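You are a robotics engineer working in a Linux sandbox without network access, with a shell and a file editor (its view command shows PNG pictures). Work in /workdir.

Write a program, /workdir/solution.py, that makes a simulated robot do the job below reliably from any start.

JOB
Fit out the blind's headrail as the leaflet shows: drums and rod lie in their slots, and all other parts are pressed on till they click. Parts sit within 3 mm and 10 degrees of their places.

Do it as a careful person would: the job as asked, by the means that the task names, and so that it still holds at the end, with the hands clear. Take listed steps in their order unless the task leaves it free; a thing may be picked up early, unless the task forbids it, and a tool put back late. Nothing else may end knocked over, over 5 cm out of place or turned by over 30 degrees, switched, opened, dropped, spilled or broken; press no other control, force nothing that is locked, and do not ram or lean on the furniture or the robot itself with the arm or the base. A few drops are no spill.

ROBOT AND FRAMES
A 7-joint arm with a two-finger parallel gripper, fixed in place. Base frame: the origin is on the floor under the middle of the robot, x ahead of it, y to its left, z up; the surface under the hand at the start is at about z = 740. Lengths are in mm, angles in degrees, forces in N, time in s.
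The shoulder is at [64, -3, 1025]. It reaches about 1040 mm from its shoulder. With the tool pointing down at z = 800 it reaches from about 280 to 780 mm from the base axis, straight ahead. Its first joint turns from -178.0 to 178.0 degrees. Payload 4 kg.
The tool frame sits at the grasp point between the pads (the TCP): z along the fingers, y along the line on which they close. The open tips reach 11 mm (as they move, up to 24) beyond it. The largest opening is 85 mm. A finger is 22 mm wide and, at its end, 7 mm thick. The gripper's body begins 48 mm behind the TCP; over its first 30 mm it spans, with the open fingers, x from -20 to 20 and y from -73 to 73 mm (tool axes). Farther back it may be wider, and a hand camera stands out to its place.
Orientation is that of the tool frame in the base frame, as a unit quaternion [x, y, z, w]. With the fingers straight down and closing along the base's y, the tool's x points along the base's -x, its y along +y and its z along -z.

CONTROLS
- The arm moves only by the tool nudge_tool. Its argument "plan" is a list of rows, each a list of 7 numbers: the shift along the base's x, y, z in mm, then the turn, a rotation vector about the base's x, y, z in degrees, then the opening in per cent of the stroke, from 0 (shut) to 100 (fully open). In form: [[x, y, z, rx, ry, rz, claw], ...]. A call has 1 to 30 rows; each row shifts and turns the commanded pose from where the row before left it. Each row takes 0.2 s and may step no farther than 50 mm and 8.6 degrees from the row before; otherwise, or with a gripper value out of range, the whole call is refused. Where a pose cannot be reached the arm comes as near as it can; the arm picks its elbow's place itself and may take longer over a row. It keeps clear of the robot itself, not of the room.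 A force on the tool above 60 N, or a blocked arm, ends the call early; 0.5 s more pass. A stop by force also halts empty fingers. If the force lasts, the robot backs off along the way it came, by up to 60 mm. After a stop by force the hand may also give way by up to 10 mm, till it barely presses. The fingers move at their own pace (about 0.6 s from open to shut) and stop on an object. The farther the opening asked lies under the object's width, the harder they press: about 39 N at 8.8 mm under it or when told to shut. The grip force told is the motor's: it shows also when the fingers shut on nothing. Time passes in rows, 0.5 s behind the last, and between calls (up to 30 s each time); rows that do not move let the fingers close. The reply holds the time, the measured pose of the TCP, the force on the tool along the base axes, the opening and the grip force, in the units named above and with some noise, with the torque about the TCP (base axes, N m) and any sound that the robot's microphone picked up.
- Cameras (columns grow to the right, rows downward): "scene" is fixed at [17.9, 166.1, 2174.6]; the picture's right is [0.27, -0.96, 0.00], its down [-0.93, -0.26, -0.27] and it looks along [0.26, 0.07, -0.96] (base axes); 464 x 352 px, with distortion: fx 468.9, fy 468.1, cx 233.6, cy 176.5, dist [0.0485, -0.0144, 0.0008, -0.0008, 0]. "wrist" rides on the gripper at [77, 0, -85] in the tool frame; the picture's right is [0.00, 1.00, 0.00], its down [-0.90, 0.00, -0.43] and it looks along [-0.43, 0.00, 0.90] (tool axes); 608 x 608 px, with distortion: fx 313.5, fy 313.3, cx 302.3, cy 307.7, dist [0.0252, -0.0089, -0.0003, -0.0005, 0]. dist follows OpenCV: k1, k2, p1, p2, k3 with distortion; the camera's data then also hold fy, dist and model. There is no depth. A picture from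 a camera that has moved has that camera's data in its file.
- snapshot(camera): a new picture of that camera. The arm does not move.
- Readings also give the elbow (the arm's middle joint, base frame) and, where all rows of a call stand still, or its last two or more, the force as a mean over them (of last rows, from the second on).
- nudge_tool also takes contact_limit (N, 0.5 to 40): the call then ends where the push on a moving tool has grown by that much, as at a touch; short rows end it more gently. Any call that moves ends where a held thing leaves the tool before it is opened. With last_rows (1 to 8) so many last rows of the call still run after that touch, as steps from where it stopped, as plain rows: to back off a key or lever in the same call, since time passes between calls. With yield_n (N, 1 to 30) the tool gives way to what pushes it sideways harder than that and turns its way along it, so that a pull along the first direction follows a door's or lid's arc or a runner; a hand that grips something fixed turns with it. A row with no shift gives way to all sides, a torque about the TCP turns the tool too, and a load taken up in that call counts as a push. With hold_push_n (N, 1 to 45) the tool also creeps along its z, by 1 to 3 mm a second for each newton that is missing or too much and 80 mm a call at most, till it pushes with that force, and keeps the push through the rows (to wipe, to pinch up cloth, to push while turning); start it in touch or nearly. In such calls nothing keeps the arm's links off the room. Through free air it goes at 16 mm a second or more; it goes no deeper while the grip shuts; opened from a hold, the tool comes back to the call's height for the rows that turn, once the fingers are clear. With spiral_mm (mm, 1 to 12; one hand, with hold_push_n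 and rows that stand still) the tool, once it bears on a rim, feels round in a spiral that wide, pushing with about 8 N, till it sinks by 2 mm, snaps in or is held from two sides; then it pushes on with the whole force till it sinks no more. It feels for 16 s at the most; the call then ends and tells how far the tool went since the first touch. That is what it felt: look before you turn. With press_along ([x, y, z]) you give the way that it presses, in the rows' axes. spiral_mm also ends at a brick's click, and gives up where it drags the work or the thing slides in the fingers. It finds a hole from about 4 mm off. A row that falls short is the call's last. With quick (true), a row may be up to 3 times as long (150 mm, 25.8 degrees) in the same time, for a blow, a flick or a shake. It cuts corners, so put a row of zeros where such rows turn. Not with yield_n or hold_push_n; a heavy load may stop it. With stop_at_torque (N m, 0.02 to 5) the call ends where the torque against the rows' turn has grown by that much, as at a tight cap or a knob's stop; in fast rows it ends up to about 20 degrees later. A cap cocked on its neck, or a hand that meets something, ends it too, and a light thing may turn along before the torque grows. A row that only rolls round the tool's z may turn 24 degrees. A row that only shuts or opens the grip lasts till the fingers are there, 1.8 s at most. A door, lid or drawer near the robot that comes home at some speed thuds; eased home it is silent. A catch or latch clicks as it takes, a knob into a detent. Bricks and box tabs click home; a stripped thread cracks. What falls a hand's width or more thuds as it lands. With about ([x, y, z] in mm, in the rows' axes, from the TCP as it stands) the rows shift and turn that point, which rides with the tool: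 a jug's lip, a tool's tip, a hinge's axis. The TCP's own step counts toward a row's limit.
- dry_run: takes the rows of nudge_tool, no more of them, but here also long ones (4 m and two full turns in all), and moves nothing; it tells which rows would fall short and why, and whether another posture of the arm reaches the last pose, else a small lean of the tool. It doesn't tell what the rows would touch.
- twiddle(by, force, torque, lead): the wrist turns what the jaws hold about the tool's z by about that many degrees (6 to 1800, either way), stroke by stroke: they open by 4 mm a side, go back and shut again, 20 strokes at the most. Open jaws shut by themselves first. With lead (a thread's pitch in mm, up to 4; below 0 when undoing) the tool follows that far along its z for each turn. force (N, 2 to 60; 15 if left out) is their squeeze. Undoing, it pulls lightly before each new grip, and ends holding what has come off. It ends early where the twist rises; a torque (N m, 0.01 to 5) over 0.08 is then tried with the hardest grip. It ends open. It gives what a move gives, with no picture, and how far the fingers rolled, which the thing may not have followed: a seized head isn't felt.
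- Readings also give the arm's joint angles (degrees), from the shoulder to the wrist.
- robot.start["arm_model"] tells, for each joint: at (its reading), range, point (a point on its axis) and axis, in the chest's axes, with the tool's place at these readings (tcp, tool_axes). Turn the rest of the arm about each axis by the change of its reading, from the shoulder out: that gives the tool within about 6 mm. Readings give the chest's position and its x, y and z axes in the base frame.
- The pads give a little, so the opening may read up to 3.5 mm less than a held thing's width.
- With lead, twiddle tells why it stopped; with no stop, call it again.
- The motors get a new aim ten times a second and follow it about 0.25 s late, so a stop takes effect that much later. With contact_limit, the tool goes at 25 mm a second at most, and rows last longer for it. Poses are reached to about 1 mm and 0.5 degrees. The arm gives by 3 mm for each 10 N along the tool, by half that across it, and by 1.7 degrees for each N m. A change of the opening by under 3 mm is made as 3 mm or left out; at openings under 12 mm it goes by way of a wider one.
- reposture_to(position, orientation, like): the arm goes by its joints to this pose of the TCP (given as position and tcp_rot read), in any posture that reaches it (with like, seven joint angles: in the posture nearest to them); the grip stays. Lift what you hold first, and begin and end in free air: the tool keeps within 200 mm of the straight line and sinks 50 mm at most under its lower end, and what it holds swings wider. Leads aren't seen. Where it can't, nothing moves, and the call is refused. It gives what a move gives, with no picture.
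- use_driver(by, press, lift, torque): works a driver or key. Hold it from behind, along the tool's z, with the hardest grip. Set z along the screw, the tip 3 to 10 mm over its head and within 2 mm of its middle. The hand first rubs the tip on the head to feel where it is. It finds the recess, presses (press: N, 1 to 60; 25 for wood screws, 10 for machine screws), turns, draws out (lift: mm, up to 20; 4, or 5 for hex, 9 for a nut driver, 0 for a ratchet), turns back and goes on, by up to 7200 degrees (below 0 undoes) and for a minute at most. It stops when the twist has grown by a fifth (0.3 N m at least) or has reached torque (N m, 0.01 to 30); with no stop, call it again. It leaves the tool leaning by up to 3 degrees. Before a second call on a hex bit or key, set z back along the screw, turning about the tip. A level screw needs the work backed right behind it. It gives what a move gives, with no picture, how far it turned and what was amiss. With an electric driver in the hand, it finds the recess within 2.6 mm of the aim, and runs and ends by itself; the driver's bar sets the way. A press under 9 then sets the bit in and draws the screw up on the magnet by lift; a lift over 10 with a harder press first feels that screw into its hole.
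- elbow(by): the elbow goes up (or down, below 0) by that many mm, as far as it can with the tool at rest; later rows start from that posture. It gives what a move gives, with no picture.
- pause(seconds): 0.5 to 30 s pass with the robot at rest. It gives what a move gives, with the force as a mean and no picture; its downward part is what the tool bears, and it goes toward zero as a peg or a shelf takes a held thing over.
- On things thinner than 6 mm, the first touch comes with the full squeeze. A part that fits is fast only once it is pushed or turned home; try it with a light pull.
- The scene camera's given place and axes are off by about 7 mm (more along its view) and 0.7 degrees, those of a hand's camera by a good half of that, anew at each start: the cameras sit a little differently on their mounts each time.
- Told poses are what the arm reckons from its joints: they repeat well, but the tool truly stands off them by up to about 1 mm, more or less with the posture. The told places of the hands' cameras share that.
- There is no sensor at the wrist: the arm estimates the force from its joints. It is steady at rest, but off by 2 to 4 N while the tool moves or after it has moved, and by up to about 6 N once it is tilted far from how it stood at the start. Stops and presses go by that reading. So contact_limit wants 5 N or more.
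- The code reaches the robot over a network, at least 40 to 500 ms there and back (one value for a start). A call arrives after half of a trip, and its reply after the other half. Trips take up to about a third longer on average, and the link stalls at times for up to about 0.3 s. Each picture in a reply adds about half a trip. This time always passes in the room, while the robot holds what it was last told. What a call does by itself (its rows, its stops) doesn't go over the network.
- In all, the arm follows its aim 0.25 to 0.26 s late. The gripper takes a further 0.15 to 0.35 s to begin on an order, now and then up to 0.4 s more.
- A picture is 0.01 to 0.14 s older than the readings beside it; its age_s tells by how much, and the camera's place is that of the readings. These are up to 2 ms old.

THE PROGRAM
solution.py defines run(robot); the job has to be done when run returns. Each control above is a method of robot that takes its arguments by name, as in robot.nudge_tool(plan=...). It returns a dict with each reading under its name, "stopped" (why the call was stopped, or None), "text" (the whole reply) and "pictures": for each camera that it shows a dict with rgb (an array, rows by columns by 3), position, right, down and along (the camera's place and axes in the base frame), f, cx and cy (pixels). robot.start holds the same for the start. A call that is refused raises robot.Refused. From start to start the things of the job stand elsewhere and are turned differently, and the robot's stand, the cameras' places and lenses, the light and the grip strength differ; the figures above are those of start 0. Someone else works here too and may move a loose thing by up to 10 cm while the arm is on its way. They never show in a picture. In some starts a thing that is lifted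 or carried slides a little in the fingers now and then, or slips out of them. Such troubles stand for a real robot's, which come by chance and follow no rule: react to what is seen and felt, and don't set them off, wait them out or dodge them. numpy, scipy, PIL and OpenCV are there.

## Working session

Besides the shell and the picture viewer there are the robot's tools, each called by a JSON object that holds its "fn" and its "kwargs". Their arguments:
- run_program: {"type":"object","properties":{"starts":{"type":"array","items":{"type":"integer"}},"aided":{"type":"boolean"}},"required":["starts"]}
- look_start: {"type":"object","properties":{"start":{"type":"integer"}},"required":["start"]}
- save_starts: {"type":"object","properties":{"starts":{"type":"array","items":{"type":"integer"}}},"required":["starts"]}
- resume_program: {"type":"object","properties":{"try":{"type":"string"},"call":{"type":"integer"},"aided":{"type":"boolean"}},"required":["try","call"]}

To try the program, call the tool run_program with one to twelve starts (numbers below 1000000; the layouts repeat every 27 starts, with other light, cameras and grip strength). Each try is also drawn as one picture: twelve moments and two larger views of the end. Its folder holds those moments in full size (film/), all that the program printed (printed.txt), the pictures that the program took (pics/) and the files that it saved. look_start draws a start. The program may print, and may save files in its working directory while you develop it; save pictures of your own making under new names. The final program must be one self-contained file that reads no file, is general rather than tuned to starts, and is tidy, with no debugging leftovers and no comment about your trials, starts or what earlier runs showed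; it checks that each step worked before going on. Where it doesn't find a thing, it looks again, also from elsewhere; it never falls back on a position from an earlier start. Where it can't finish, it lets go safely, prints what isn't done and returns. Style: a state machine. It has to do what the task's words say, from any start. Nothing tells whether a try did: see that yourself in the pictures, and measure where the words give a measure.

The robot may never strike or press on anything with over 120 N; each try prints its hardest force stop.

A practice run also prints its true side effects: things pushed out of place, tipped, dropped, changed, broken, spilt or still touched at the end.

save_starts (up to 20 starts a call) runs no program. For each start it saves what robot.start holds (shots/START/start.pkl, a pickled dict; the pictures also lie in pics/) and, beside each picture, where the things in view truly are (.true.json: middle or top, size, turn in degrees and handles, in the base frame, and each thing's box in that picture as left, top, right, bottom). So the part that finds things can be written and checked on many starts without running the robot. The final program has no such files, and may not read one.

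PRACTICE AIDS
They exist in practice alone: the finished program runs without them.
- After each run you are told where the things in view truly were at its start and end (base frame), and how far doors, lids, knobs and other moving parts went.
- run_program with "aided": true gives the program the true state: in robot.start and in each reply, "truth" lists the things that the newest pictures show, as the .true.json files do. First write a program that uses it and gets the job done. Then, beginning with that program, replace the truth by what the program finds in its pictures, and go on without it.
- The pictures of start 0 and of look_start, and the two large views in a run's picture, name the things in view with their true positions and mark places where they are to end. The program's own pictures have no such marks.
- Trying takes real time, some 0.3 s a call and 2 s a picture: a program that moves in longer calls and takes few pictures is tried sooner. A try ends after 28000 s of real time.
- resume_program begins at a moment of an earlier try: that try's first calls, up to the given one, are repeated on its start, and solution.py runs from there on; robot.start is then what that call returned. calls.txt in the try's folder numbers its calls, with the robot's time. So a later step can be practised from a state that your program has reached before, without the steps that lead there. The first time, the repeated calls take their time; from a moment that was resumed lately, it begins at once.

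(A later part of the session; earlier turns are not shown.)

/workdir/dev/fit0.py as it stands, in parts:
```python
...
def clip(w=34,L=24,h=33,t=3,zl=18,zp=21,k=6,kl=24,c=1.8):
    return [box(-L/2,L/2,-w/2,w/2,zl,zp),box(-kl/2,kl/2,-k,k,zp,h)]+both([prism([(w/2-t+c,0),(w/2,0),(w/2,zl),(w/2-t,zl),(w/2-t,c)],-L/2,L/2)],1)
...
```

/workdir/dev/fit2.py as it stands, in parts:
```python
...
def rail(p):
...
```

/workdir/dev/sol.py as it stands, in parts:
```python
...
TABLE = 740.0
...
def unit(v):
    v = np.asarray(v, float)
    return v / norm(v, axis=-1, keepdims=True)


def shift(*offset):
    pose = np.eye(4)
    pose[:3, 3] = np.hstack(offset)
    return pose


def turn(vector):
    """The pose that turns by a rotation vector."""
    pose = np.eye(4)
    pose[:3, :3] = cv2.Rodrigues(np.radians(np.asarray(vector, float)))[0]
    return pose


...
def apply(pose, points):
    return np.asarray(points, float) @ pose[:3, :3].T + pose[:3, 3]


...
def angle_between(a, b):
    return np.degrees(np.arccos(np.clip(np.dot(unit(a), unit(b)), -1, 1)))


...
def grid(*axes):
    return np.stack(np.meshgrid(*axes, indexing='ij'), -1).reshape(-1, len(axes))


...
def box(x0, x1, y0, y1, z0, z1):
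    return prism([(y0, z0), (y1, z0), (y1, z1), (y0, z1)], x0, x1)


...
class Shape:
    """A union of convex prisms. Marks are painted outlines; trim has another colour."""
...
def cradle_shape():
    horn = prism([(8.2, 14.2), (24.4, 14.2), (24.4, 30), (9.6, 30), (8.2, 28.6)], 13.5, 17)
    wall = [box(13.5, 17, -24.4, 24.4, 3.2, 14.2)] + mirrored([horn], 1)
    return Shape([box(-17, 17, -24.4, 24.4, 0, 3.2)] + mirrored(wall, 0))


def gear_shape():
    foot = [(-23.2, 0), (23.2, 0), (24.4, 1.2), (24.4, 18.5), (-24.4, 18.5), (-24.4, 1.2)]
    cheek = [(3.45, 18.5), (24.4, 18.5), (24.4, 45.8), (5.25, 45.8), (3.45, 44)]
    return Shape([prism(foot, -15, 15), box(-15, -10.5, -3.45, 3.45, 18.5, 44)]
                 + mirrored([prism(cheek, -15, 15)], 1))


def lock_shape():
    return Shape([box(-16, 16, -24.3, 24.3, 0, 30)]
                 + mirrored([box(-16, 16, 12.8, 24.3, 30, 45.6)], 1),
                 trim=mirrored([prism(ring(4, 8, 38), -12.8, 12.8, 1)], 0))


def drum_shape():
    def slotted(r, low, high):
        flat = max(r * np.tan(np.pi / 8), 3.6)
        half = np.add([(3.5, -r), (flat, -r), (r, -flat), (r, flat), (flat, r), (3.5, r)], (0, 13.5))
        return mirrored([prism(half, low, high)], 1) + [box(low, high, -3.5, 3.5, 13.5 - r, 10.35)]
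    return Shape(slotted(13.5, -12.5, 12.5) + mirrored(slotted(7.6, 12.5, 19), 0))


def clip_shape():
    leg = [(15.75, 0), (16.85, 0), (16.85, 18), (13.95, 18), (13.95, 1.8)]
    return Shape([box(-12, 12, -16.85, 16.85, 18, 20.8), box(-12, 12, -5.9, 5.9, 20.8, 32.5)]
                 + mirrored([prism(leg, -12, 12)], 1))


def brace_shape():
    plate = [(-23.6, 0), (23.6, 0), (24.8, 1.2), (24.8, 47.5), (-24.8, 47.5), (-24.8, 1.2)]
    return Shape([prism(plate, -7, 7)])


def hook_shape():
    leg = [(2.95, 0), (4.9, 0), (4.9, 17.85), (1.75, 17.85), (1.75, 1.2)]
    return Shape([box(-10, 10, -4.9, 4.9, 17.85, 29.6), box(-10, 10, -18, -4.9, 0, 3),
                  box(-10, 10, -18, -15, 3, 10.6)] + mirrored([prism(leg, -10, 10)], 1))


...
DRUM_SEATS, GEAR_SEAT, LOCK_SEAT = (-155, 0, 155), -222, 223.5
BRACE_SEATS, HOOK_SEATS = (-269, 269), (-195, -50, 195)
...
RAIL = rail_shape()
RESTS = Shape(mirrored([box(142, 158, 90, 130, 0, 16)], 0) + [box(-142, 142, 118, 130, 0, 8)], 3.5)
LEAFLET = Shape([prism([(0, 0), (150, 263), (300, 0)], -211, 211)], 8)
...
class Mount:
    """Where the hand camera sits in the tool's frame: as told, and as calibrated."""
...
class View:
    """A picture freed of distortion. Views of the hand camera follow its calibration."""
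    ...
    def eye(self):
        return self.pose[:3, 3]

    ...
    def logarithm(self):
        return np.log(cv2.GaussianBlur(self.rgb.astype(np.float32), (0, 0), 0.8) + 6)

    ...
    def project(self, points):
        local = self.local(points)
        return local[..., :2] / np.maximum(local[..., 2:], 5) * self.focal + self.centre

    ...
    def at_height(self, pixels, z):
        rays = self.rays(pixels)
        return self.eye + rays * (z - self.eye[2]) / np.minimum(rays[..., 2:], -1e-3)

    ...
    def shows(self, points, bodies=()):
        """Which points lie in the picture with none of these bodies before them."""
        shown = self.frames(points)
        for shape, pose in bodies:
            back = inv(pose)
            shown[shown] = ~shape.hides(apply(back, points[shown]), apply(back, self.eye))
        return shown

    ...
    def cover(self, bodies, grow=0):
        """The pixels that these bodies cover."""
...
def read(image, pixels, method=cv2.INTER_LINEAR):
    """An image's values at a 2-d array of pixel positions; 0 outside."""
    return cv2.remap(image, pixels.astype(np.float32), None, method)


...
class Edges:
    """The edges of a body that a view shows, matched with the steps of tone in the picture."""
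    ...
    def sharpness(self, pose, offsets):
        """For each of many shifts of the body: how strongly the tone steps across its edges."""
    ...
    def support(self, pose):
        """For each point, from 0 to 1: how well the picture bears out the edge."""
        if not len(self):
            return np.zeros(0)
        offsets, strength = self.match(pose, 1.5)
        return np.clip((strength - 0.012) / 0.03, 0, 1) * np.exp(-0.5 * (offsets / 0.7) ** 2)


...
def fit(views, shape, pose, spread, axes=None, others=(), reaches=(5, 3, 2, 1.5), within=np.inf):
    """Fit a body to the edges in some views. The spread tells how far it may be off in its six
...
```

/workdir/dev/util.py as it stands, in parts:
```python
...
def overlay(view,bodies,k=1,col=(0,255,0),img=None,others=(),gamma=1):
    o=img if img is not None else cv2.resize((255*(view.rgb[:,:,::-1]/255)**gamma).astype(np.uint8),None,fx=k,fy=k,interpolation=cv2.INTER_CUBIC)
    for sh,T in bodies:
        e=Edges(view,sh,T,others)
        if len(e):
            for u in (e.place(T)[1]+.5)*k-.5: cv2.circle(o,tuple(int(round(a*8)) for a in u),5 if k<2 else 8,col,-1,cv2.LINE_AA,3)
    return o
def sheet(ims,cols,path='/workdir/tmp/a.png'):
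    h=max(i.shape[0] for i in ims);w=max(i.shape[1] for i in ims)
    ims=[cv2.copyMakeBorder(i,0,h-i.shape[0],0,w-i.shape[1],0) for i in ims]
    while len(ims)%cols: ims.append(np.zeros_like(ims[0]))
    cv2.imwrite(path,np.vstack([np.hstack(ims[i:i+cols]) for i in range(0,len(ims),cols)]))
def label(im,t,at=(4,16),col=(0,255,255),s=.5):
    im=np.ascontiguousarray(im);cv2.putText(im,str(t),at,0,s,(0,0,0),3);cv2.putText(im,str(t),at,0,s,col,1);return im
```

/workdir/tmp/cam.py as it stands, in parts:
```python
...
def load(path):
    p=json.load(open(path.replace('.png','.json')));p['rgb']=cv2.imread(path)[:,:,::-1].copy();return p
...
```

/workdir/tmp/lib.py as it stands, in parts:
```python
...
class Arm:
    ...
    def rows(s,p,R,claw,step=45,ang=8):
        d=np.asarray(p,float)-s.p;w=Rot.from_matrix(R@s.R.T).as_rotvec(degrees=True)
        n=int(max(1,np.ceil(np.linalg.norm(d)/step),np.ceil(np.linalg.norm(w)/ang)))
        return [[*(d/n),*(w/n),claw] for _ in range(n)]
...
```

{"fn": "run_program", "kwargs": {"starts": [2,5,7,10,13,16,19,20,23,25], "aided": true}}

```text
start 2: the program ran to its end; ended at 80 s after 32 calls; force stops 0; side effects: none; picture: runs/008_start2/film.png
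truly, at the start (base frame, mm): ladder drum middle [314.0, -169.0, 753.0], turned 109.0 degrees; ladder drum middle [430.0, -6.0, 753.0], turned -134.0 degrees; ladder drum middle [372.0, -287.0, 753.0], turned 124.0 degrees; tilt rod middle [602.0, -80.0, 759.0], turned -90.0 degrees; drum cradle middle [384.0, 226.0, 755.0], turned -46.0 degrees; drum cradle middle [347.0, 67.0, 755.0], turned -77.0 degrees; drum cradle middle [282.0, -73.0, 755.0], turned 132.0 degrees; tilt gear middle [625.0, 320.0, 755.0], turned -23.0 degrees; cord lock middle [659.0, -358.0, 756.0], turned -37.0 degrees; drum clip middle [294.0, 213.0, 752.0], turned 83.0 degrees; drum clip middle [588.0, 406.0, 752.0], turned 158.0 degrees; drum clip middle [537.0, 247.0, 752.0], turned 14.0 degrees; end brace middle [428.0, -360.0, 747.0], turned 50.0 degrees; end brace middle [364.0, -451.0, 747.0], turned -17.0 degrees; valance hook middle [381.0, -196.0, 750.0], turned 163.0 degrees; valance hook middle [283.0, -300.0, 750.0], turned -89.0 degrees
truly, at the end (base frame, mm): ladder drum middle [314.0, -169.0, 753.0], turned 109.0 degrees; ladder drum middle [430.0, -6.0, 753.0], turned -134.0 degrees; ladder drum middle [372.0, -287.0, 753.0], turned 124.0 degrees; tilt rod middle [602.0, -80.0, 759.0], turned -90.0 degrees; drum cradle middle [384.0, 226.0, 755.0], turned -46.0 degrees; drum cradle middle [347.0, 67.0, 755.0], turned -77.0 degrees; drum cradle middle [282.0, -73.0, 755.0], turned 132.0 degrees; tilt gear middle [625.0, 320.0, 755.0], turned -23.0 degrees; cord lock middle [659.0, -358.0, 756.0], turned -37.0 degrees; drum clip middle [294.0, 213.0, 752.0], turned 83.0 degrees; drum clip middle [588.0, 406.0, 752.0], turned 158.0 degrees; drum clip middle [537.0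, 247.0, 752.0], turned 14.0 degrees; end brace middle [428.0, -360.0, 747.0], turned 50.0 degrees; end brace middle [364.0, -451.0, 747.0], turned -17.0 degrees; valance hook middle [381.0, -196.0, 750.0], turned 163.0 degrees; valance hook middle [283.0, -300.0, 750.0], turned -89.0 degrees

start 5: the program ran to its end; ended at 83 s after 31 calls; force stops 0; side effects: none; picture: runs/008_start5/film.png
truly, at the start (base frame, mm): ladder drum middle [369.0, 25.0, 753.0], turned 87.0 degrees; ladder drum middle [333.0, -128.0, 753.0], turned 153.0 degrees; ladder drum middle [442.0, 42.0, 753.0], turned 169.0 degrees; tilt rod middle [602.0, 220.0, 759.0], turned -90.0 degrees; drum cradle middle [375.0, 432.0, 755.0], turned 166.0 degrees; drum cradle middle [423.0, 252.0, 755.0], turned 5.0 degrees; drum cradle middle [518.0, 642.0, 755.0], turned 80.0 degrees; tilt gear middle [542.0, 518.0, 755.0], turned -159.0 degrees; cord lock middle [572.0, -130.0, 756.0], turned -147.0 degrees; drum clip middle [298.0, 388.0, 752.0], turned -142.0 degrees; drum clip middle [759.0, 527.0, 752.0], turned -62.0 degrees; drum clip middle [420.0, 526.0, 752.0], turned -49.0 degrees; end brace middle [346.0, 148.0, 747.0], turned -44.0 degrees; end brace middle [404.0, -71.0, 747.0], turned -76.0 degrees; valance hook middle [528.0, -225.0, 750.0], turned 40.0 degrees; valance hook middle [777.0, -140.0, 750.0], turned 149.0 degrees
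truly, at the end (base frame, mm): ladder drum middle [369.0, 25.0, 753.0], turned 87.0 degrees; ladder drum middle [333.0, -128.0, 753.0], turned 153.0 degrees; ladder drum middle [442.0, 42.0, 753.0], turned 169.0 degrees; tilt rod middle [602.0, 220.0, 759.0], turned -90.0 degrees; drum cradle middle [375.0, 432.0, 755.0], turned 166.0 degrees; drum cradle middle [423.0, 252.0, 755.0], turned 5.0 degrees; drum cradle middle [518.0, 642.0, 755.0], turned 80.0 degrees; tilt gear middle [542.0, 518.0, 755.0], turned -159.0 degrees; cord lock middle [572.0, -130.0, 756.0], turned -147.0 degrees; drum clip middle [298.0, 388.0, 752.0], turned -142.0 degrees; drum clip middle [759.0, 527.0, 752.0], turned -62.0 degrees; drum clip middle [420.0, 526.0, 752.0], turned -49.0 degrees; end brace middle [346.0, 148.0, 747.0], turned -44.0 degrees; end brace middle [404.0, -71.0, 747.0], turned -76.0 degrees; valance hook middle [528.0, -225.0, 750.0], turned 40.0 degrees; valance hook middle [777.0, -140.0, 750.0], turned 149.0 degrees

start 7: the program ran to its end; ended at 72 s after 30 calls; force stops 0; side effects: none; picture: runs/008_start7/film.png
truly, at the start (base frame, mm): ladder drum middle [433.0, -199.0, 753.0], turned 155.0 degrees; ladder drum middle [449.0, -289.0, 753.0], turned -48.0 degrees; ladder drum middle [580.0, -418.0, 753.0], turned 56.0 degrees; tilt rod middle [752.0, -80.0, 759.0], turned -90.0 degrees; drum cradle middle [539.0, 65.0, 755.0], turned 16.0 degrees; drum cradle middle [597.0, 252.0, 755.0], turned -153.0 degrees; drum cradle middle [499.0, -174.0, 755.0], turned 27.0 degrees; tilt gear middle [848.0, 122.0, 755.0], turned 129.0 degrees; cord lock middle [582.0, -140.0, 756.0], turned 137.0 degrees; drum clip middle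 [576.0, 371.0, 752.0], turned 85.0 degrees; drum clip middle [700.0, 272.0, 752.0], turned 51.0 degrees; drum clip middle [484.0, 190.0, 752.0], turned 139.0 degrees; end brace middle [585.0, -31.0, 747.0], turned -5.0 degrees; end brace middle [486.0, -69.0, 747.0], turned 145.0 degrees; valance hook middle [713.0, -341.0, 750.0], turned -147.0 degrees; valance hook middle [729.0, -413.0, 750.0], turned -98.0 degrees
truly, at the end (base frame, mm): ladder drum middle [433.0, -199.0, 753.0], turned 155.0 degrees; ladder drum middle [449.0, -289.0, 753.0], turned -48.0 degrees; ladder drum middle [580.0, -418.0, 753.0], turned 56.0 degrees; tilt rod middle [752.0, -80.0, 759.0], turned -90.0 degrees; drum cradle middle [539.0, 65.0, 755.0], turned 16.0 degrees; drum cradle middle [597.0, 252.0, 755.0], turned -153.0 degrees; drum cradle middle [499.0, -174.0, 755.0], turned 27.0 degrees; tilt gear middle [848.0, 122.0, 755.0], turned 129.0 degrees; cord lock middle [582.0, -140.0, 756.0], turned 137.0 degrees; drum clip middle [576.0, 371.0, 752.0], turned 85.0 degrees; drum clip middle [700.0, 272.0, 752.0], turned 51.0 degrees; drum clip middle [484.0, 190.0, 752.0], turned 139.0 degrees; end brace middle [585.0, -31.0, 747.0], turned -5.0 degrees; end brace middle [486.0, -69.0, 747.0], turned 145.0 degrees; valance hook middle [713.0, -341.0, 750.0], turned -147.0 degrees; valance hook middle [729.0, -413.0, 750.0], turned -98.0 degrees

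start 10: the program ran to its end; ended at 73 s after 31 calls; force stops 0; side effects: none; picture: runs/008_start10/film.png
truly, at the start (base frame, mm): ladder drum middle [648.0, 343.0, 753.0], turned 114.0 degrees; ladder drum middle [440.0, 199.0, 753.0], turned 141.0 degrees; ladder drum middle [408.0, 267.0, 753.0], turned 76.0 degrees; tilt rod middle [553.0, 369.0, 759.0], turned -45.0 degrees; drum cradle middle [360.0, 491.0, 755.0], turned 54.0 degrees; drum cradle middle [122.0, 473.0, 755.0], turned 30.0 degrees; drum cradle middle [325.0, 622.0, 755.0], turned -128.0 degrees; tilt gear middle [414.0, 625.0, 755.0], turned 26.0 degrees; cord lock middle [650.0, 15.0, 756.0], turned -58.0 degrees; drum clip middle [298.0, 544.0, 752.0], turned 57.0 degrees; drum clip middle [220.0, 276.0, 752.0], turned 92.0 degrees; drum clip middle [195.0, 445.0, 752.0], turned -48.0 degrees; end brace middle [288.0, 392.0, 747.0], turned 174.0 degrees; end brace middle [486.0, 94.0, 747.0], turned 155.0 degrees; valance hook middle [765.0, -61.0, 750.0], turned 107.0 degrees; valance hook middle [667.0, 184.0, 750.0], turned -1.0 degrees
truly, at the end (base frame, mm): ladder drum middle [648.0, 343.0, 753.0], turned 114.0 degrees; ladder drum middle [440.0, 199.0, 753.0], turned 141.0 degrees; ladder drum middle [408.0, 267.0, 753.0], turned 76.0 degrees; tilt rod middle [553.0, 369.0, 759.0], turned -45.0 degrees; drum cradle middle [360.0, 491.0, 755.0], turned 54.0 degrees; drum cradle middle [122.0, 473.0, 755.0], turned 30.0 degrees; drum cradle middle [325.0, 622.0, 755.0], turned -128.0 degrees; tilt gear middle [414.0, 625.0, 755.0], turned 26.0 degrees; cord lock middle [650.0, 15.0, 756.0], turned -58.0 degrees; drum clip middle [298.0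, 544.0, 752.0], turned 57.0 degrees; drum clip middle [220.0, 276.0, 752.0], turned 92.0 degrees; drum clip middle [195.0, 445.0, 752.0], turned -48.0 degrees; end brace middle [288.0, 392.0, 747.0], turned 174.0 degrees; end brace middle [486.0, 94.0, 747.0], turned 155.0 degrees; valance hook middle [765.0, -61.0, 750.0], turned 107.0 degrees; valance hook middle [667.0, 184.0, 750.0], turned -1.0 degrees

start 13: the program ran to its end; ended at 78 s after 31 calls; force stops 0; side effects: none; picture: runs/008_start13/film.png
truly, at the start (base frame, mm): ladder drum middle [519.0, 121.0, 753.0], turned 112.0 degrees; ladder drum middle [501.0, 405.0, 753.0], turned -25.0 degrees; ladder drum middle [503.0, 197.0, 753.0], turned 76.0 degrees; tilt rod middle [553.0, 440.0, 759.0], turned -45.0 degrees; drum cradle middle [348.0, 560.0, 755.0], turned 44.0 degrees; drum cradle middle [207.0, 426.0, 755.0], turned 135.0 degrees; drum cradle middle [288.0, 347.0, 755.0], turned -128.0 degrees; tilt gear middle [232.0, 615.0, 755.0], turned -46.0 degrees; cord lock middle [419.0, 119.0, 756.0], turned 0.0 degrees; drum clip middle [361.0, 712.0, 752.0], turned 68.0 degrees; drum clip middle [136.0, 532.0, 752.0], turned 108.0 degrees; drum clip middle [270.0, 497.0, 752.0], turned -176.0 degrees; end brace middle [389.0, 219.0, 747.0], turned 112.0 degrees; end brace middle [332.0, 276.0, 747.0], turned -64.0 degrees; valance hook middle [707.0, 113.0, 750.0], turned -69.0 degrees; valance hook middle [615.0, 54.0, 750.0], turned 62.0 degrees
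truly, at the end (base frame, mm): ladder drum middle [519.0, 121.0, 753.0], turned 112.0 degrees; ladder drum middle [501.0, 405.0, 753.0], turned -25.0 degrees; ladder drum middle [503.0, 197.0, 753.0], turned 76.0 degrees; tilt rod middle [553.0, 440.0, 759.0], turned -45.0 degrees; drum cradle middle [348.0, 560.0, 755.0], turned 44.0 degrees; drum cradle middle [207.0, 426.0, 755.0], turned 135.0 degrees; drum cradle middle [288.0, 347.0, 755.0], turned -128.0 degrees; tilt gear middle [232.0, 615.0, 755.0], turned -46.0 degrees; cord lock middle [419.0, 119.0, 756.0], turned 0.0 degrees; drum clip middle [361.0, 712.0, 752.0], turned 68.0 degrees; drum clip middle [136.0, 532.0, 752.0], turned 108.0 degrees; drum clip middle [270.0, 497.0, 752.0], turned -176.0 degrees; end brace middle [389.0, 219.0, 747.0], turned 112.0 degrees; end brace middle [332.0, 276.0, 747.0], turned -64.0 degrees; valance hook middle [707.0, 113.0, 750.0], turned -69.0 degrees; valance hook middle [615.0, 54.0, 750.0], turned 62.0 degrees

start 16: the program ran to its end; ended at 62 s after 30 calls; force stops 0; side effects: none; picture: runs/008_start16/film.png
truly, at the start (base frame, mm): ladder drum middle [300.0, -305.0, 753.0], turned 42.0 degrees; ladder drum middle [197.0, -533.0, 753.0], turned 11.0 degrees; ladder drum middle [121.0, -443.0, 753.0], turned -10.0 degrees; tilt rod middle [369.0, -624.0, 759.0], turned -135.0 degrees; drum cradle middle [479.0, -268.0, 755.0], turned -6.0 degrees; drum cradle middle [545.0, -530.0, 755.0], turned -53.0 degrees; drum cradle middle [400.0, -227.0, 755.0], turned -138.0 degrees; tilt gear middle [643.0, -399.0, 755.0], turned 79.0 degrees; cord lock middle [70.0, -601.0, 756.0], turned -50.0 degrees; drum clip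 middle [361.0, -370.0, 752.0], turned 57.0 degrees; drum clip middle [509.0, -197.0, 752.0], turned -116.0 degrees; drum clip middle [299.0, -460.0, 752.0], turned -117.0 degrees; end brace middle [456.0, -477.0, 764.0], turned 8.0 degrees; end brace middle [197.0, -400.0, 747.0], turned 119.0 degrees; valance hook middle [103.0, -775.0, 750.0], turned -66.0 degrees; valance hook middle [298.0, -626.0, 750.0], turned -41.0 degrees
truly, at the end (base frame, mm): ladder drum middle [300.0, -305.0, 753.0], turned 42.0 degrees; ladder drum middle [197.0, -533.0, 753.0], turned 11.0 degrees; ladder drum middle [121.0, -443.0, 753.0], turned -10.0 degrees; tilt rod middle [369.0, -624.0, 759.0], turned -135.0 degrees; drum cradle middle [479.0, -268.0, 755.0], turned -6.0 degrees; drum cradle middle [545.0, -530.0, 755.0], turned -53.0 degrees; drum cradle middle [400.0, -227.0, 755.0], turned -138.0 degrees; tilt gear middle [643.0, -399.0, 755.0], turned 79.0 degrees; cord lock middle [70.0, -601.0, 756.0], turned -50.0 degrees; drum clip middle [361.0, -370.0, 752.0], turned 57.0 degrees; drum clip middle [509.0, -197.0, 752.0], turned -116.0 degrees; drum clip middle [299.0, -460.0, 752.0], turned -117.0 degrees; end brace middle [456.0, -477.0, 764.0], turned 8.0 degrees; end brace middle [197.0, -400.0, 747.0], turned 119.0 degrees; valance hook middle [103.0, -775.0, 750.0], turned -66.0 degrees; valance hook middle [298.0, -626.0, 750.0], turned -41.0 degrees

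start 19: the program ran to its end; ended at 75 s after 32 calls; force stops 0; side effects: none; picture: runs/008_start19/film.png
truly, at the start (base frame, mm): ladder drum middle [580.0, 86.0, 753.0], turned -16.0 degrees; ladder drum middle [543.0, 149.0, 753.0], turned -54.0 degrees; ladder drum middle [615.0, 15.0, 753.0], turned 64.0 degrees; tilt rod middle [481.0, 474.0, 758.0], turned -39.0 degrees; drum cradle middle [67.0, 523.0, 755.0], turned -135.0 degrees; drum cradle middle [218.0, 731.0, 755.0], turned -174.0 degrees; drum cradle middle [314.0, 266.0, 755.0], turned -165.0 degrees; tilt gear middle [144.0, 473.0, 755.0], turned -151.0 degrees; cord lock middle [761.0, 167.0, 756.0], turned -41.0 degrees; drum clip middle [398.0, 697.0, 752.0], turned -3.0 degrees; drum clip middle [273.0, 397.0, 752.0], turned 91.0 degrees; drum clip middle [54.0, 619.0, 752.0], turned 0.0 degrees; end brace middle [316.0, 646.0, 747.0], turned -89.0 degrees; end brace middle [382.0, 218.0, 747.0], turned 86.0 degrees; valance hook middle [684.0, 87.0, 750.0], turned -65.0 degrees; valance hook middle [741.0, 263.0, 750.0], turned -87.0 degrees
truly, at the end (base frame, mm): ladder drum middle [580.0, 86.0, 753.0], turned -16.0 degrees; ladder drum middle [543.0, 149.0, 753.0], turned -54.0 degrees; ladder drum middle [615.0, 15.0, 753.0], turned 64.0 degrees; tilt rod middle [481.0, 474.0, 758.0], turned -39.0 degrees; drum cradle middle [67.0, 523.0, 755.0], turned -135.0 degrees; drum cradle middle [218.0, 731.0, 755.0], turned -174.0 degrees; drum cradle middle [314.0, 266.0, 755.0], turned -165.0 degrees; tilt gear middle [144.0, 473.0, 755.0], turned -151.0 degrees; cord lock middle [761.0, 167.0, 756.0], turned -41.0 degrees; drum clip middle [398.0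, 697.0, 752.0], turned -3.0 degrees; drum clip middle [273.0, 397.0, 752.0], turned 91.0 degrees; drum clip middle [54.0, 619.0, 752.0], turned 0.0 degrees; end brace middle [316.0, 646.0, 747.0], turned -89.0 degrees; end brace middle [382.0, 218.0, 747.0], turned 86.0 degrees; valance hook middle [684.0, 87.0, 750.0], turned -65.0 degrees; valance hook middle [741.0, 263.0, 750.0], turned -87.0 degrees

start 20: the program ran to its end; ended at 74 s after 34 calls; force stops 0; side effects: none; picture: runs/008_start20/film.png
truly, at the start (base frame, mm): ladder drum middle [351.0, 174.0, 753.0], turned 123.0 degrees; ladder drum middle [296.0, 345.0, 753.0], turned -81.0 degrees; ladder drum middle [291.0, 212.0, 753.0], turned -166.0 degrees; tilt rod middle [447.0, 475.0, 759.0], turned -45.0 degrees; drum cradle middle [114.0, 787.0, 755.0], turned -2.0 degrees; drum cradle middle [364.0, 316.0, 755.0], turned -156.0 degrees; drum cradle middle [91.0, 588.0, 755.0], turned -171.0 degrees; tilt gear middle [231.0, 663.0, 755.0], turned -81.0 degrees; cord lock middle [658.0, 253.0, 756.0], turned -11.0 degrees; drum clip middle [385.0, 473.0, 752.0], turned 92.0 degrees; drum clip middle [145.0, 486.0, 752.0], turned -128.0 degrees; drum clip middle [216.0, 805.0, 752.0], turned 130.0 degrees; end brace middle [236.0, 397.0, 747.0], turned -169.0 degrees; end brace middle [119.0, 393.0, 747.0], turned -154.0 degrees; valance hook middle [823.0, 173.0, 750.0], turned 41.0 degrees; valance hook middle [446.0, 176.0, 750.0], turned 118.0 degrees
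truly, at the end (base frame, mm): ladder drum middle [351.0, 174.0, 753.0], turned 123.0 degrees; ladder drum middle [296.0, 345.0, 753.0], turned -81.0 degrees; ladder drum middle [291.0, 212.0, 753.0], turned -166.0 degrees; tilt rod middle [447.0, 475.0, 759.0], turned -45.0 degrees; drum cradle middle [114.0, 787.0, 755.0], turned -2.0 degrees; drum cradle middle [364.0, 316.0, 755.0], turned -156.0 degrees; drum cradle middle [91.0, 588.0, 755.0], turned -171.0 degrees; tilt gear middle [231.0, 663.0, 755.0], turned -81.0 degrees; cord lock middle [658.0, 253.0, 756.0], turned -11.0 degrees; drum clip middle [385.0, 473.0, 752.0], turned 92.0 degrees; drum clip middle [145.0, 486.0, 752.0], turned -128.0 degrees; drum clip middle [216.0, 805.0, 752.0], turned 130.0 degrees; end brace middle [236.0, 397.0, 747.0], turned -169.0 degrees; end brace middle [119.0, 393.0, 747.0], turned -154.0 degrees; valance hook middle [823.0, 173.0, 750.0], turned 41.0 degrees; valance hook middle [446.0, 176.0, 750.0], turned 118.0 degrees

start 23: the program ran to its end; ended at 81 s after 30 calls; force stops 0; side effects: none; picture: runs/008_start23/film.png
truly, at the start (base frame, mm): ladder drum middle [290.0, -78.0, 753.0], turned -6.0 degrees; ladder drum middle [552.0, -60.0, 753.0], turned 152.0 degrees; ladder drum middle [378.0, -245.0, 753.0], turned -39.0 degrees; tilt rod middle [602.0, -130.0, 759.0], turned -90.0 degrees; drum cradle middle [413.0, -91.0, 755.0], turned 120.0 degrees; drum cradle middle [444.0, 123.0, 755.0], turned -179.0 degrees; drum cradle middle [572.0, 239.0, 755.0], turned -13.0 degrees; tilt gear middle [365.0, 100.0, 755.0], turned -179.0 degrees; cord lock middle [373.0, -326.0, 756.0], turned 142.0 degrees; drum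 clip middle [702.0, 103.0, 752.0], turned 151.0 degrees; drum clip middle [737.0, 186.0, 752.0], turned 163.0 degrees; drum clip middle [608.0, 134.0, 752.0], turned -91.0 degrees; end brace middle [493.0, 238.0, 747.0], turned -46.0 degrees; end brace middle [318.0, 221.0, 747.0], turned 155.0 degrees; valance hook middle [427.0, -533.0, 750.0], turned 110.0 degrees; valance hook middle [457.0, -451.0, 750.0], turned -173.0 degrees
truly, at the end (base frame, mm): ladder drum middle [290.0, -78.0, 753.0], turned -6.0 degrees; ladder drum middle [552.0, -60.0, 753.0], turned 152.0 degrees; ladder drum middle [378.0, -245.0, 753.0], turned -39.0 degrees; tilt rod middle [602.0, -130.0, 759.0], turned -90.0 degrees; drum cradle middle [413.0, -91.0, 755.0], turned 120.0 degrees; drum cradle middle [444.0, 123.0, 755.0], turned -179.0 degrees; drum cradle middle [572.0, 239.0, 755.0], turned -13.0 degrees; tilt gear middle [365.0, 100.0, 755.0], turned -179.0 degrees; cord lock middle [373.0, -326.0, 756.0], turned 142.0 degrees; drum clip middle [702.0, 103.0, 752.0], turned 151.0 degrees; drum clip middle [737.0, 186.0, 752.0], turned 163.0 degrees; drum clip middle [608.0, 134.0, 752.0], turned -91.0 degrees; end brace middle [493.0, 238.0, 747.0], turned -46.0 degrees; end brace middle [318.0, 221.0, 747.0], turned 155.0 degrees; valance hook middle [427.0, -533.0, 750.0], turned 110.0 degrees; valance hook middle [457.0, -451.0, 750.0], turned -173.0 degrees

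start 25: the program ran to its end; ended at 77 s after 32 calls; force stops 0; side effects: none; picture: runs/008_start25/film.png
truly, at the start (base frame, mm): ladder drum middle [365.0, -432.0, 753.0], turned 70.0 degrees; ladder drum middle [562.0, -468.0, 753.0], turned -33.0 degrees; ladder drum middle [545.0, -341.0, 753.0], turned 26.0 degrees; tilt rod middle [602.0, -80.0, 759.0], turned -90.0 degrees; drum cradle middle [655.0, 249.0, 755.0], turned 141.0 degrees; drum cradle middle [600.0, 367.0, 755.0], turned 114.0 degrees; drum cradle middle [299.0, 13.0, 755.0], turned 20.0 degrees; tilt gear middle [543.0, 242.0, 755.0], turned -126.0 degrees; cord lock middle [643.0, -563.0, 756.0], turned 72.0 degrees; drum clip middle [316.0, 188.0, 752.0], turned 173.0 degrees; drum clip middle [430.0, 232.0, 752.0], turned 96.0 degrees; drum clip middle [434.0, 145.0, 752.0], turned -33.0 degrees; end brace middle [412.0, -46.0, 747.0], turned 26.0 degrees; end brace middle [372.0, -217.0, 747.0], turned -19.0 degrees; valance hook middle [496.0, -513.0, 750.0], turned -147.0 degrees; valance hook middle [567.0, -400.0, 750.0], turned -5.0 degrees
truly, at the end (base frame, mm): ladder drum middle [365.0, -432.0, 753.0], turned 70.0 degrees; ladder drum middle [562.0, -468.0, 753.0], turned -33.0 degrees; ladder drum middle [545.0, -341.0, 753.0], turned 26.0 degrees; tilt rod middle [602.0, -80.0, 759.0], turned -90.0 degrees; drum cradle middle [655.0, 249.0, 755.0], turned 141.0 degrees; drum cradle middle [600.0, 367.0, 755.0], turned 114.0 degrees; drum cradle middle [299.0, 13.0, 755.0], turned 20.0 degrees; tilt gear middle [543.0, 242.0, 755.0], turned -126.0 degrees; cord lock middle [643.0, -563.0, 756.0], turned 72.0 degrees; drum clip middle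 [316.0, 188.0, 752.0], turned 173.0 degrees; drum clip middle [430.0, 232.0, 752.0], turned 96.0 degrees; drum clip middle [434.0, 145.0, 752.0], turned -33.0 degrees; end brace middle [412.0, -46.0, 747.0], turned 26.0 degrees; end brace middle [372.0, -217.0, 747.0], turned -19.0 degrees; valance hook middle [567.0, -400.0, 750.0], turned -5.0 degrees; valance hook middle [490.0, -420.0, 750.0], turned -167.0 degrees
```

```bash
cd /workdir; for d in runs/008*; do echo $d $(tr '\n' ' ' < $d/log.txt | cut -c1-200); done
cat >> dev/util.py <<'EOF'
SETS=sorted(glob.glob('/workdir/runs/00[78]_start*'),key=lambda d:int(d.split('start')[1]))
def dataset(d):
    D=pickle.load(open(d+'/data.pkl','rb'));m=Mount.__new__(Mount);m.told=D['told'];m.pose=D['mount']
    D['views']=[View(p,m,o) for p,t,o in D['log']];D['truth']=[t for p,t,o in D['log']];D['n']=int(d.split('start')[1]);return D
def topdown(v,T,x0,x1,y0,y1,z,k=2):
    P=grid(np.arange(y1,y0,-1/k),np.arange(x0,x1,1/k),[z])[:,[1,0,2]].reshape(len(np.arange(y1,y0,-1/k)),-1,3)
    return read(np.ascontiguousarray(v.rgb[:,:,::-1]),v.project(apply(T,P)),cv2.INTER_CUBIC)
EOF
cat > dev/t3.py <<'EOF'
from util import *
ims=[]
for d in SETS:
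    D=dataset(d);v=D['views'][0];rail=D['rail']
    o=overlay(v,[(RAIL,rail),(RESTS,rail)],k=1,col=(0,0,255))
    im=topdown(v,rail,-310,310,-70,150,18,1.5)
    for x in (*DRUM_SEATS,GEAR_SEAT,LOCK_SEAT,*BRACE_SEATS): cv2.line(im,(int((x+310)*1.5),215),(int((x+310)*1.5),235),(0,0,255),1)
    for x in (-150,150): cv2.rectangle(im,(int((x+302)*1.5),30),(int((x+318)*1.5),90),(0,255,0),1)
    ims.append(label(im,D['n']))
    print(D['n'],(rail[2,3]-740).round(2),[round(Edges(v,RAIL,rail).support(rail).mean(),2) for v in D['views'][:9]],'rests',round(np.concatenate([Edges(v,RESTS,rail).support(rail) for v in D['views']]).mean(),2))
sheet(ims[:8],2)
EOF
python3 dev/t3.py
```

```text
runs/008_start10 rail 0.5765580149390637 [-1.73 1.82 -1.97 0.26 -0.24 -0.68] rail 0.6795497604847112 [-2.24 2.21 -2.47 0.4 0.14 -0.55]
runs/008_start13 rail 0.5932755088664543 [ 1.02 -1.8 3.98 -0.03 -0.06 -0.06] rail 0.6758330536107944 [ 0.73 -1.33 3.67 0.04 0.18 0.19]
runs/008_start16 rail 0.6958746220413582 [ 3.02 1.34 -4.09 -0.21 -0.4 0.26] rail 0.7004937044565492 [ 3.02 1.31 -4.1 -0.17 -0.4 0.19]
runs/008_start19 rail 0.7499198575923159 [-7.44 2.81 2.56 0.06 -0.35 -0.22] rail 0.7365476889236433 [-7.52 2.84 2.45 0.09 -0.27 -0.22]
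runs/008_start2 rail 0.7161517851760443 [-0.76 -2.26 -3.72 -0.12 -0.4 -0.43] rail 0.7029407995624853 [-0.8 -2.21 -3.79 -0.09 -0.36 -0.43]
runs/008_start20 rail 0.7473990746191542 [-1.95 -0.71 11.39 0.33 -0.61 0.12] rail 0.714466134877825 [-2.09 -0.59 11.26 0.29 -0.51 0.24]
runs/008_start23 rail 0.6979411866955243 [ 6.84 -0.36 -2.81 -0.14 -0.12 -0.01] rail 0.6848293777957937 [ 6.8 -0.14 -2.8 -0.16 -0.14 0.15]
runs/008_start25 rail 0.7639764070359084 [-1.83 0.54 -7.11 -0.29 -0.05 -0.05] rail 0.7484072509276628 [-1.91 0.64 -7.16 -0.26 -0. -0.03]
runs/008_start5 rail 0.6465738561683242 [ 0.36 -5.44 1.21 -0.11 -0.44 0.19] rail 0.6648022831284491 [ 0.31 -5.39 1.16 -0.08 -0.4 0.19]
runs/008_start7 rail 0.72016946591577 [-1.27 4.16 0.1 -0.37 -0.12 0.35] rail 0.6786377681208066 [-1.35 4.24 0.1 -0.4 -0.11 0.44]
0 -0.49 [np.float64(0.82), np.float64(0.72), np.float64(0.74), np.float64(0.74), np.float64(0.66), np.float64(0.78), np.float64(0.74), np.float64(0.82), np.float64(0.73)] rests 0.62
1 0.48 [np.float64(0.7), np.float64(0.65), np.float64(0.7), np.float64(0.67), np.float64(0.62), np.float64(0.72), np.float64(0.75), np.float64(0.77), np.float64(0.7)] rests 0.46
2 -0.58 [np.float64(0.68), np.float64(0.6), np.float64(0.68), np.float64(0.7), np.float64(0.63), np.float64(0.72), np.float64(0.8), np.float64(0.81), np.float64(0.73)] rests 0.57
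5 0.18 [np.float64(0.67), np.float64(0.62), np.float64(0.65), np.float64(0.63), np.float64(0.57), np.float64(0.71), np.float64(0.74), np.float64(0.74), np.float64(0.68)] rests 0.47
7 0.59 [np.float64(0.75), np.float64(0.63), np.float64(0.65), np.float64(0.59), np.float64(0.6), np.float64(0.67), np.float64(0.75), np.float64(0.78), np.float64(0.7)] rests 0.5
10 0.27 [np.float64(0.66), np.float64(0.63), np.float64(0.65), np.float64(0.68), np.float64(0.62), np.float64(0.73), np.float64(0.74), np.float64(0.74), np.float64(0.69)] rests 0.43
13 -0.58 [np.float64(0.67), np.float64(0.66), np.float64(0.64), np.float64(0.66), np.float64(0.63), np.float64(0.75), np.float64(0.77), np.float64(0.7), np.float64(0.59)] rests 0.52
16 0.09 [np.float64(0.68), np.float64(0.63), np.float64(0.68), np.float64(0.7), np.float64(0.59), np.float64(0.66), np.float64(0.77), np.float64(0.78), np.float64(0.68)] rests 0.4
19 -0.16 [np.float64(0.73), np.float64(0.67), np.float64(0.75), np.float64(0.73), np.float64(0.67), np.float64(0.75), np.float64(0.83), np.float64(0.81), np.float64(0.75)] rests 0.6
20 -0.08 [np.float64(0.74), np.float64(0.7), np.float64(0.63), np.float64(0.7), np.float64(0.57), np.float64(0.74), np.float64(0.82), np.float64(0.75), np.float64(0.77)] rests 0.54
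23 -0.08 [np.float64(0.71), np.float64(0.65), np.float64(0.62), np.float64(0.69), np.float64(0.61), np.float64(0.76), np.float64(0.74), np.float64(0.77), np.float64(0.66)] rests 0.55
25 -0.06 [np.float64(0.78), np.float64(0.7), np.float64(0.72), np.float64(0.7), np.float64(0.67), np.float64(0.77), np.float64(0.82), np.float64(0.81), np.float64(0.77)] rests 0.62
```

View /workdir/tmp/a.png

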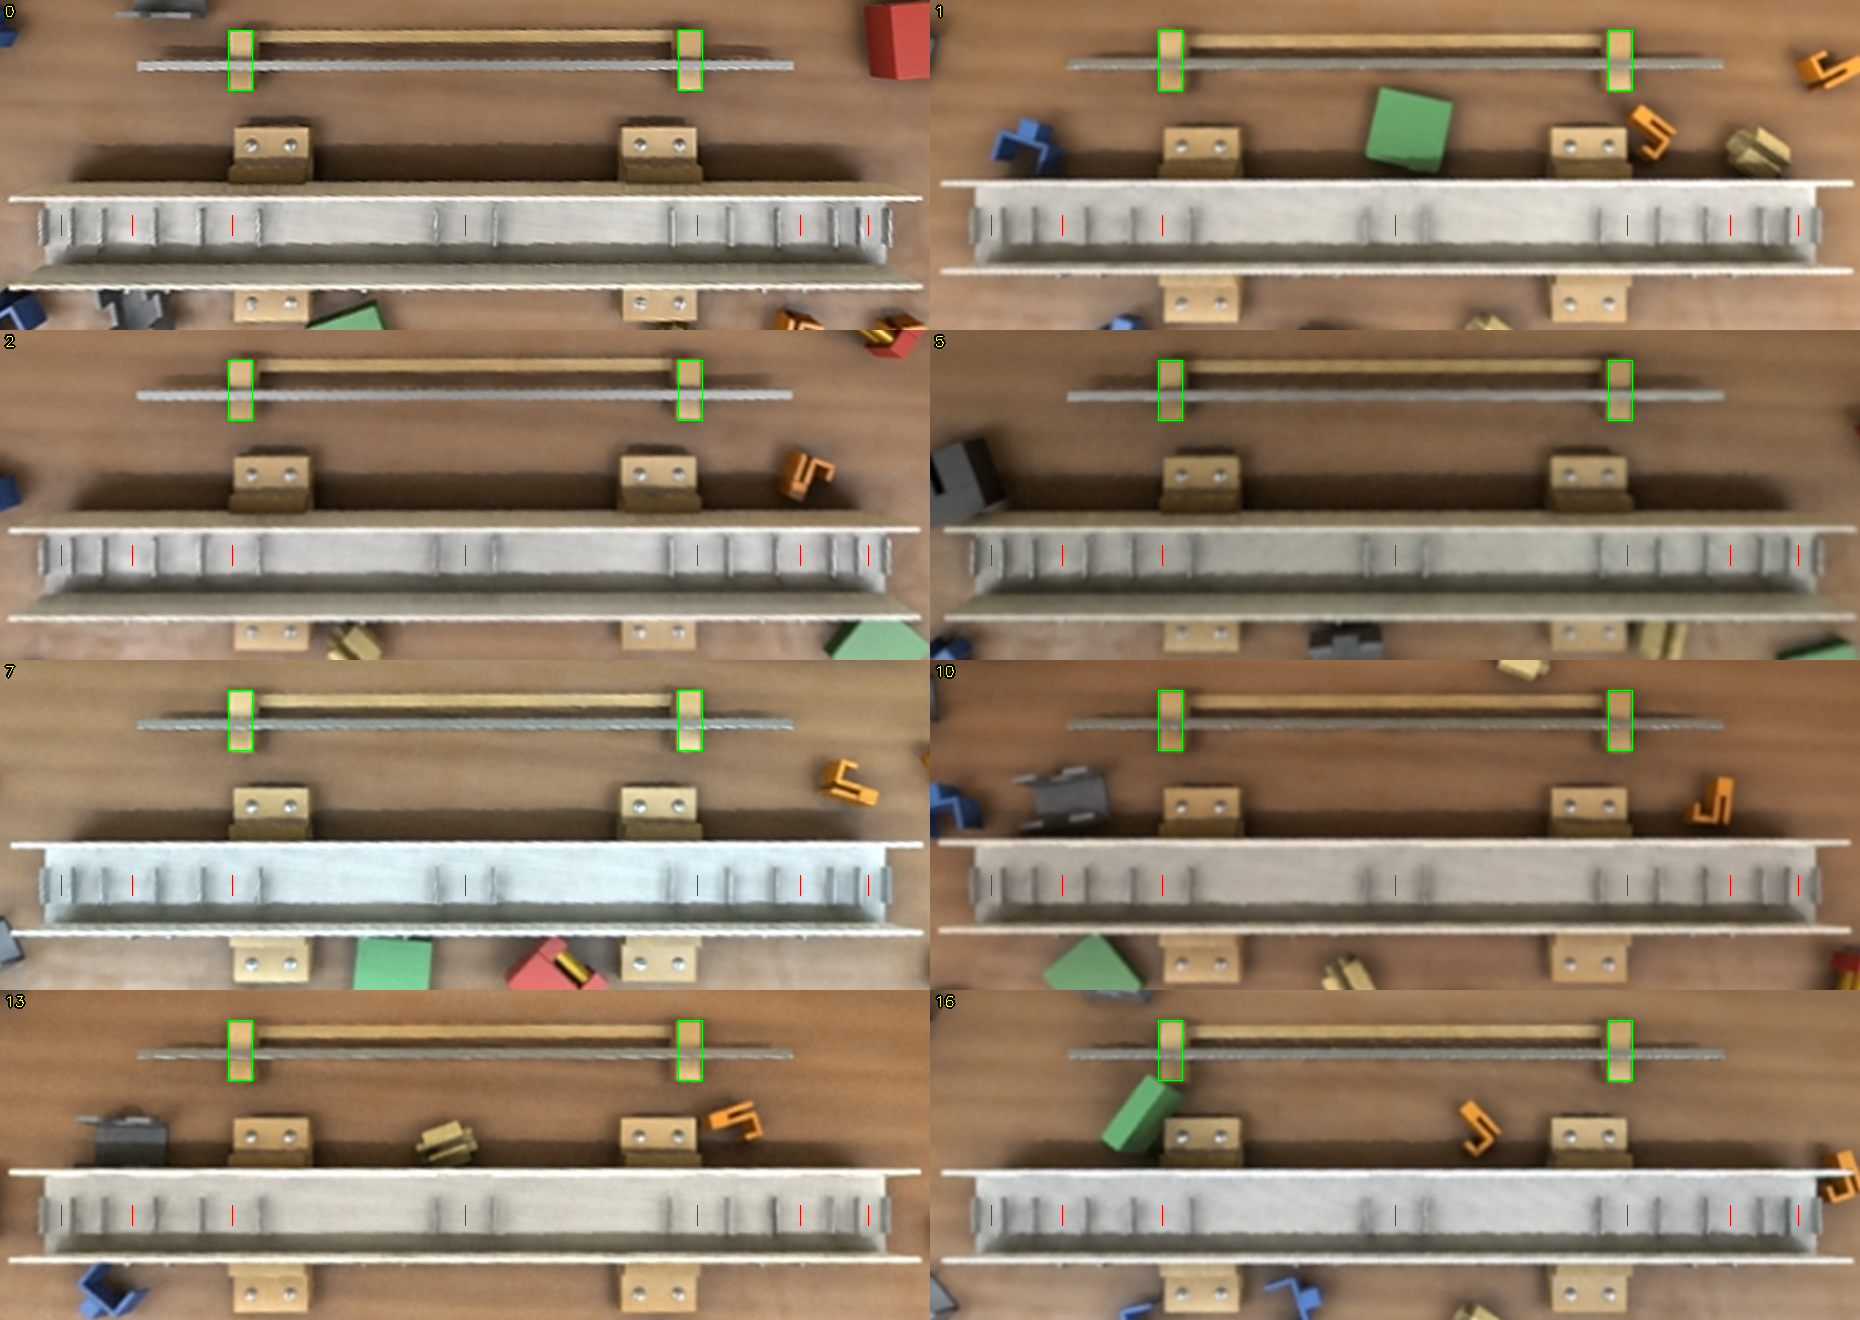

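```bash
cd /workdir; cat > dev/lab.py <<'EOF'
from util import *
SH={'drum cradle':cradle_shape(),'tilt gear':gear_shape(),'cord lock':lock_shape(),'ladder drum':drum_shape(),'drum clip':clip_shape(),'end brace':brace_shape(),'valance hook':hook_shape()}
def rest(sh,up):
    R=np.eye(4);a=np.cross(up,Z)
    if norm(a)>0: R=turn(unit(a)*angle_between(up,Z))
    c=apply(R,sh.centre);return shift(-c[0],-c[1],-apply(R,sh.corners)[:,2].min())@R
if __name__=='__main__':
  out={}
  for d in SETS:
    D=dataset(d);rail=D['rail'];fixed=[(RAIL,rail),(RESTS,rail),(LEAFLET,D['leaflet'])];things={}
    for i,tr in enumerate(D['truth']):
        for t in tr:
            if t['name'] in SH: things.setdefault((t['name'],*t['centre']),[t,[]])[1].append(i)
    res=[]
    for (name,*c),(t,idx) in things.items():
        sh=SH[name];c=np.array(c);vs=sorted([D['views'][i] for i in idx if D['views'][i].shows(c[None],D['views'][i].hand)[0]],key=lambda v:norm(v.eye-c))[:3]
        if not vs: continue
        ups=[Z] if t['tilt']<30 else [X,-X] if name=='tilt gear' else [X]
        c0=[shift(c[0],c[1],TABLE)@turn(Z*(t['yaw']+a))@rest(sh,u) for u in ups for a in range(0,360,15 if t['tilt']>=30 else 180)]
        sc=[]
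        for T in c0:
            es=[e for e in (Edges(v,sh,T,fixed) for v in vs) if len(e)];sc.append(sum(e.sharpness(T,np.zeros((1,3)))[0]-.03*len(e) for e in es))
        best=None
        for k in np.argsort(sc)[::-1][:6]:
            T,s=fit(vs,sh,c0[k],[3,3,.5,.01,.01,10],others=fixed)
            if best is None or (s-.3).sum()>best[0]: best=((s-.3).sum(),T,s.mean())
        res.append(dict(name=name,pose=best[1],idx=idx,truth=t,sup=best[2]))
    e=np.array([apply(r['pose'],SH[r['name']].centre)[:2]-r['truth']['centre'][:2] for r in res]);nh=np.array([r['name']!='valance hook' for r in res])
    print(D['n'],len(res),'err',e[nh].mean(0),abs(e[nh]).max().round(1),'sup',np.round([min(r['sup'] for r in res),np.mean([r['sup'] for r in res])],2),flush=True);out[D['n']]=res
  pickle.dump(out,open('tmp/labels.pkl','wb'))
EOF
time python3 dev/lab.py
cat > dev/t4.py <<'EOF'
from lab import *
L=pickle.load(open('tmp/labels.pkl','rb'));px={};rng=np.random.default_rng(0)
for d in SETS:
    D=dataset(d);rail=D['rail'];fixed=[(RAIL,rail),(RESTS,rail),(LEAFLET,D['leaflet'])];rows=[]
    for i,v in enumerate(D['views']):
        uv=grid(np.arange(608),np.arange(608))[:,::-1].reshape(608,608,2);P=apply(inv(rail),v.at_height(uv,TABLE));area=(abs(P[...,0])<520)&(P[...,1]>-220)&(P[...,1]<330)
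        blocked=v.cover(fixed+v.hand,3);bodies=[(SH[r['name']],r['pose']) for r in L[D['n']]]
        m=area&~blocked&~v.cover(bodies,2);near=v.cover(bodies+fixed,10)
        rows.append(('wood',v.logarithm[m&~near]));rows.append(('shade',v.logarithm[m&near]))
        for r in L[D['n']]:
            if i in r['idx']:
                m=cv2.erode(v.cover([(SH[r['name']],r['pose'])]).astype(np.uint8),np.ones((3,3),np.uint8))>0;rows.append((r['name'],v.logarithm[m&~blocked]))
        rows.append(('rail',v.logarithm[v.cover([(Shape([box(-270,270,-20,20,17,18)]),rail)])&~v.cover(v.hand,3)]))
    ref=np.median(np.vstack([x for k,x in rows[:9*19] if k=='wood']),0);print(D['n'],np.exp(ref),np.median(np.vstack([x for k,x in rows if k=='rail']),0)-ref)
    for k in set(k for k,x in rows):
        x=np.vstack([x for kk,x in rows if kk==k])-ref;px.setdefault(k,[]).append(x[rng.integers(len(x),size=20000 if k in('wood','shade') else 4000)])
px={k:np.vstack(v) for k,v in px.items()};pickle.dump(px,open('tmp/px.pkl','wb'))
col={'wood':(60,90,140),'shade':(30,50,90),'drum cradle':(160,160,160),'tilt gear':(255,0,255),'cord lock':(0,0,255),'ladder drum':(0,255,255),'drum clip':(255,100,0),'end brace':(0,200,0),'valance hook':(0,140,255)}
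ims=[np.zeros((800,600,3),np.uint8) for _ in range(3)]
for k,c in col.items():
    x=px[k][::3];f=np.c_[x[:,0]-x[:,1],x[:,2]-x[:,1],x.mean(1)]
    for im,(a,b) in zip(ims,((0,1),(0,2),(1,2))):
        im[np.clip(500-f[:,b]*250 if b==1 else 250-f[:,b]*250,0,799).astype(int),np.clip(330+f[:,a]*200,0,599).astype(int)]=c
sheet(ims,3)
EOF
python3 dev/t4.py
```

```text
0 16 err [-0.64  0.6 ] 1.4 sup [0.65 0.78]
1 15 err [ 0.32 -0.38] 1.0 sup [0.65 0.74]
2 15 err [ 0.07 -0.12] 0.7 sup [0.66 0.77]
5 15 err [0.39 0.42] 1.4 sup [0.58 0.72]
7 15 err [0.86 0.38] 1.5 sup [0.67 0.78]
10 15 err [-0.07  0.  ] 0.6 sup [0.59 0.73]
13 15 err [-0.58  0.54] 1.1 sup [0.64 0.75]
16 16 err [ 0.08 -0.47] 1.0 sup [0.62 0.75]
19 16 err [ 0.23 -0.13] 0.9 sup [0.66 0.78]
20 15 err [-0.79  0.38] 1.0 sup [0.68 0.77]
23 15 err [-0.74  0.31] 1.3 sup [0.62 0.75]
25 16 err [0.24 0.32] 0.9 sup [0.67 0.8 ]
0 [161.73 125.19  92.82] [0.07 0.31 0.57]
1 [165.54 127.61  93.01] [0.11 0.34 0.59]
2 [164.99 128.01  96.28] [0.06 0.3  0.54]
5 [139.96 107.24  76.51] [0.09 0.34 0.6 ]
7 [179.19 152.71 119.76] [0.12 0.35 0.61]
10 [156.99 116.75  84.38] [0.03 0.26 0.51]
13 [164.7  126.6   91.47] [0.07 0.31 0.57]
16 [161.95 128.03  95.23] [0.08 0.33 0.6 ]
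19 [151.16 119.68  93.2 ] [0.09 0.34 0.58]
20 [158.72 119.56  87.53] [0.1  0.35 0.6 ]
23 [161.28 132.6  100.86] [0.06 0.29 0.54]
25 [178.67 135.86 102.1 ] [0.13 0.36 0.6 ]
real	0m29.289s
user	0m30.005s
sys	0m0.184s
```

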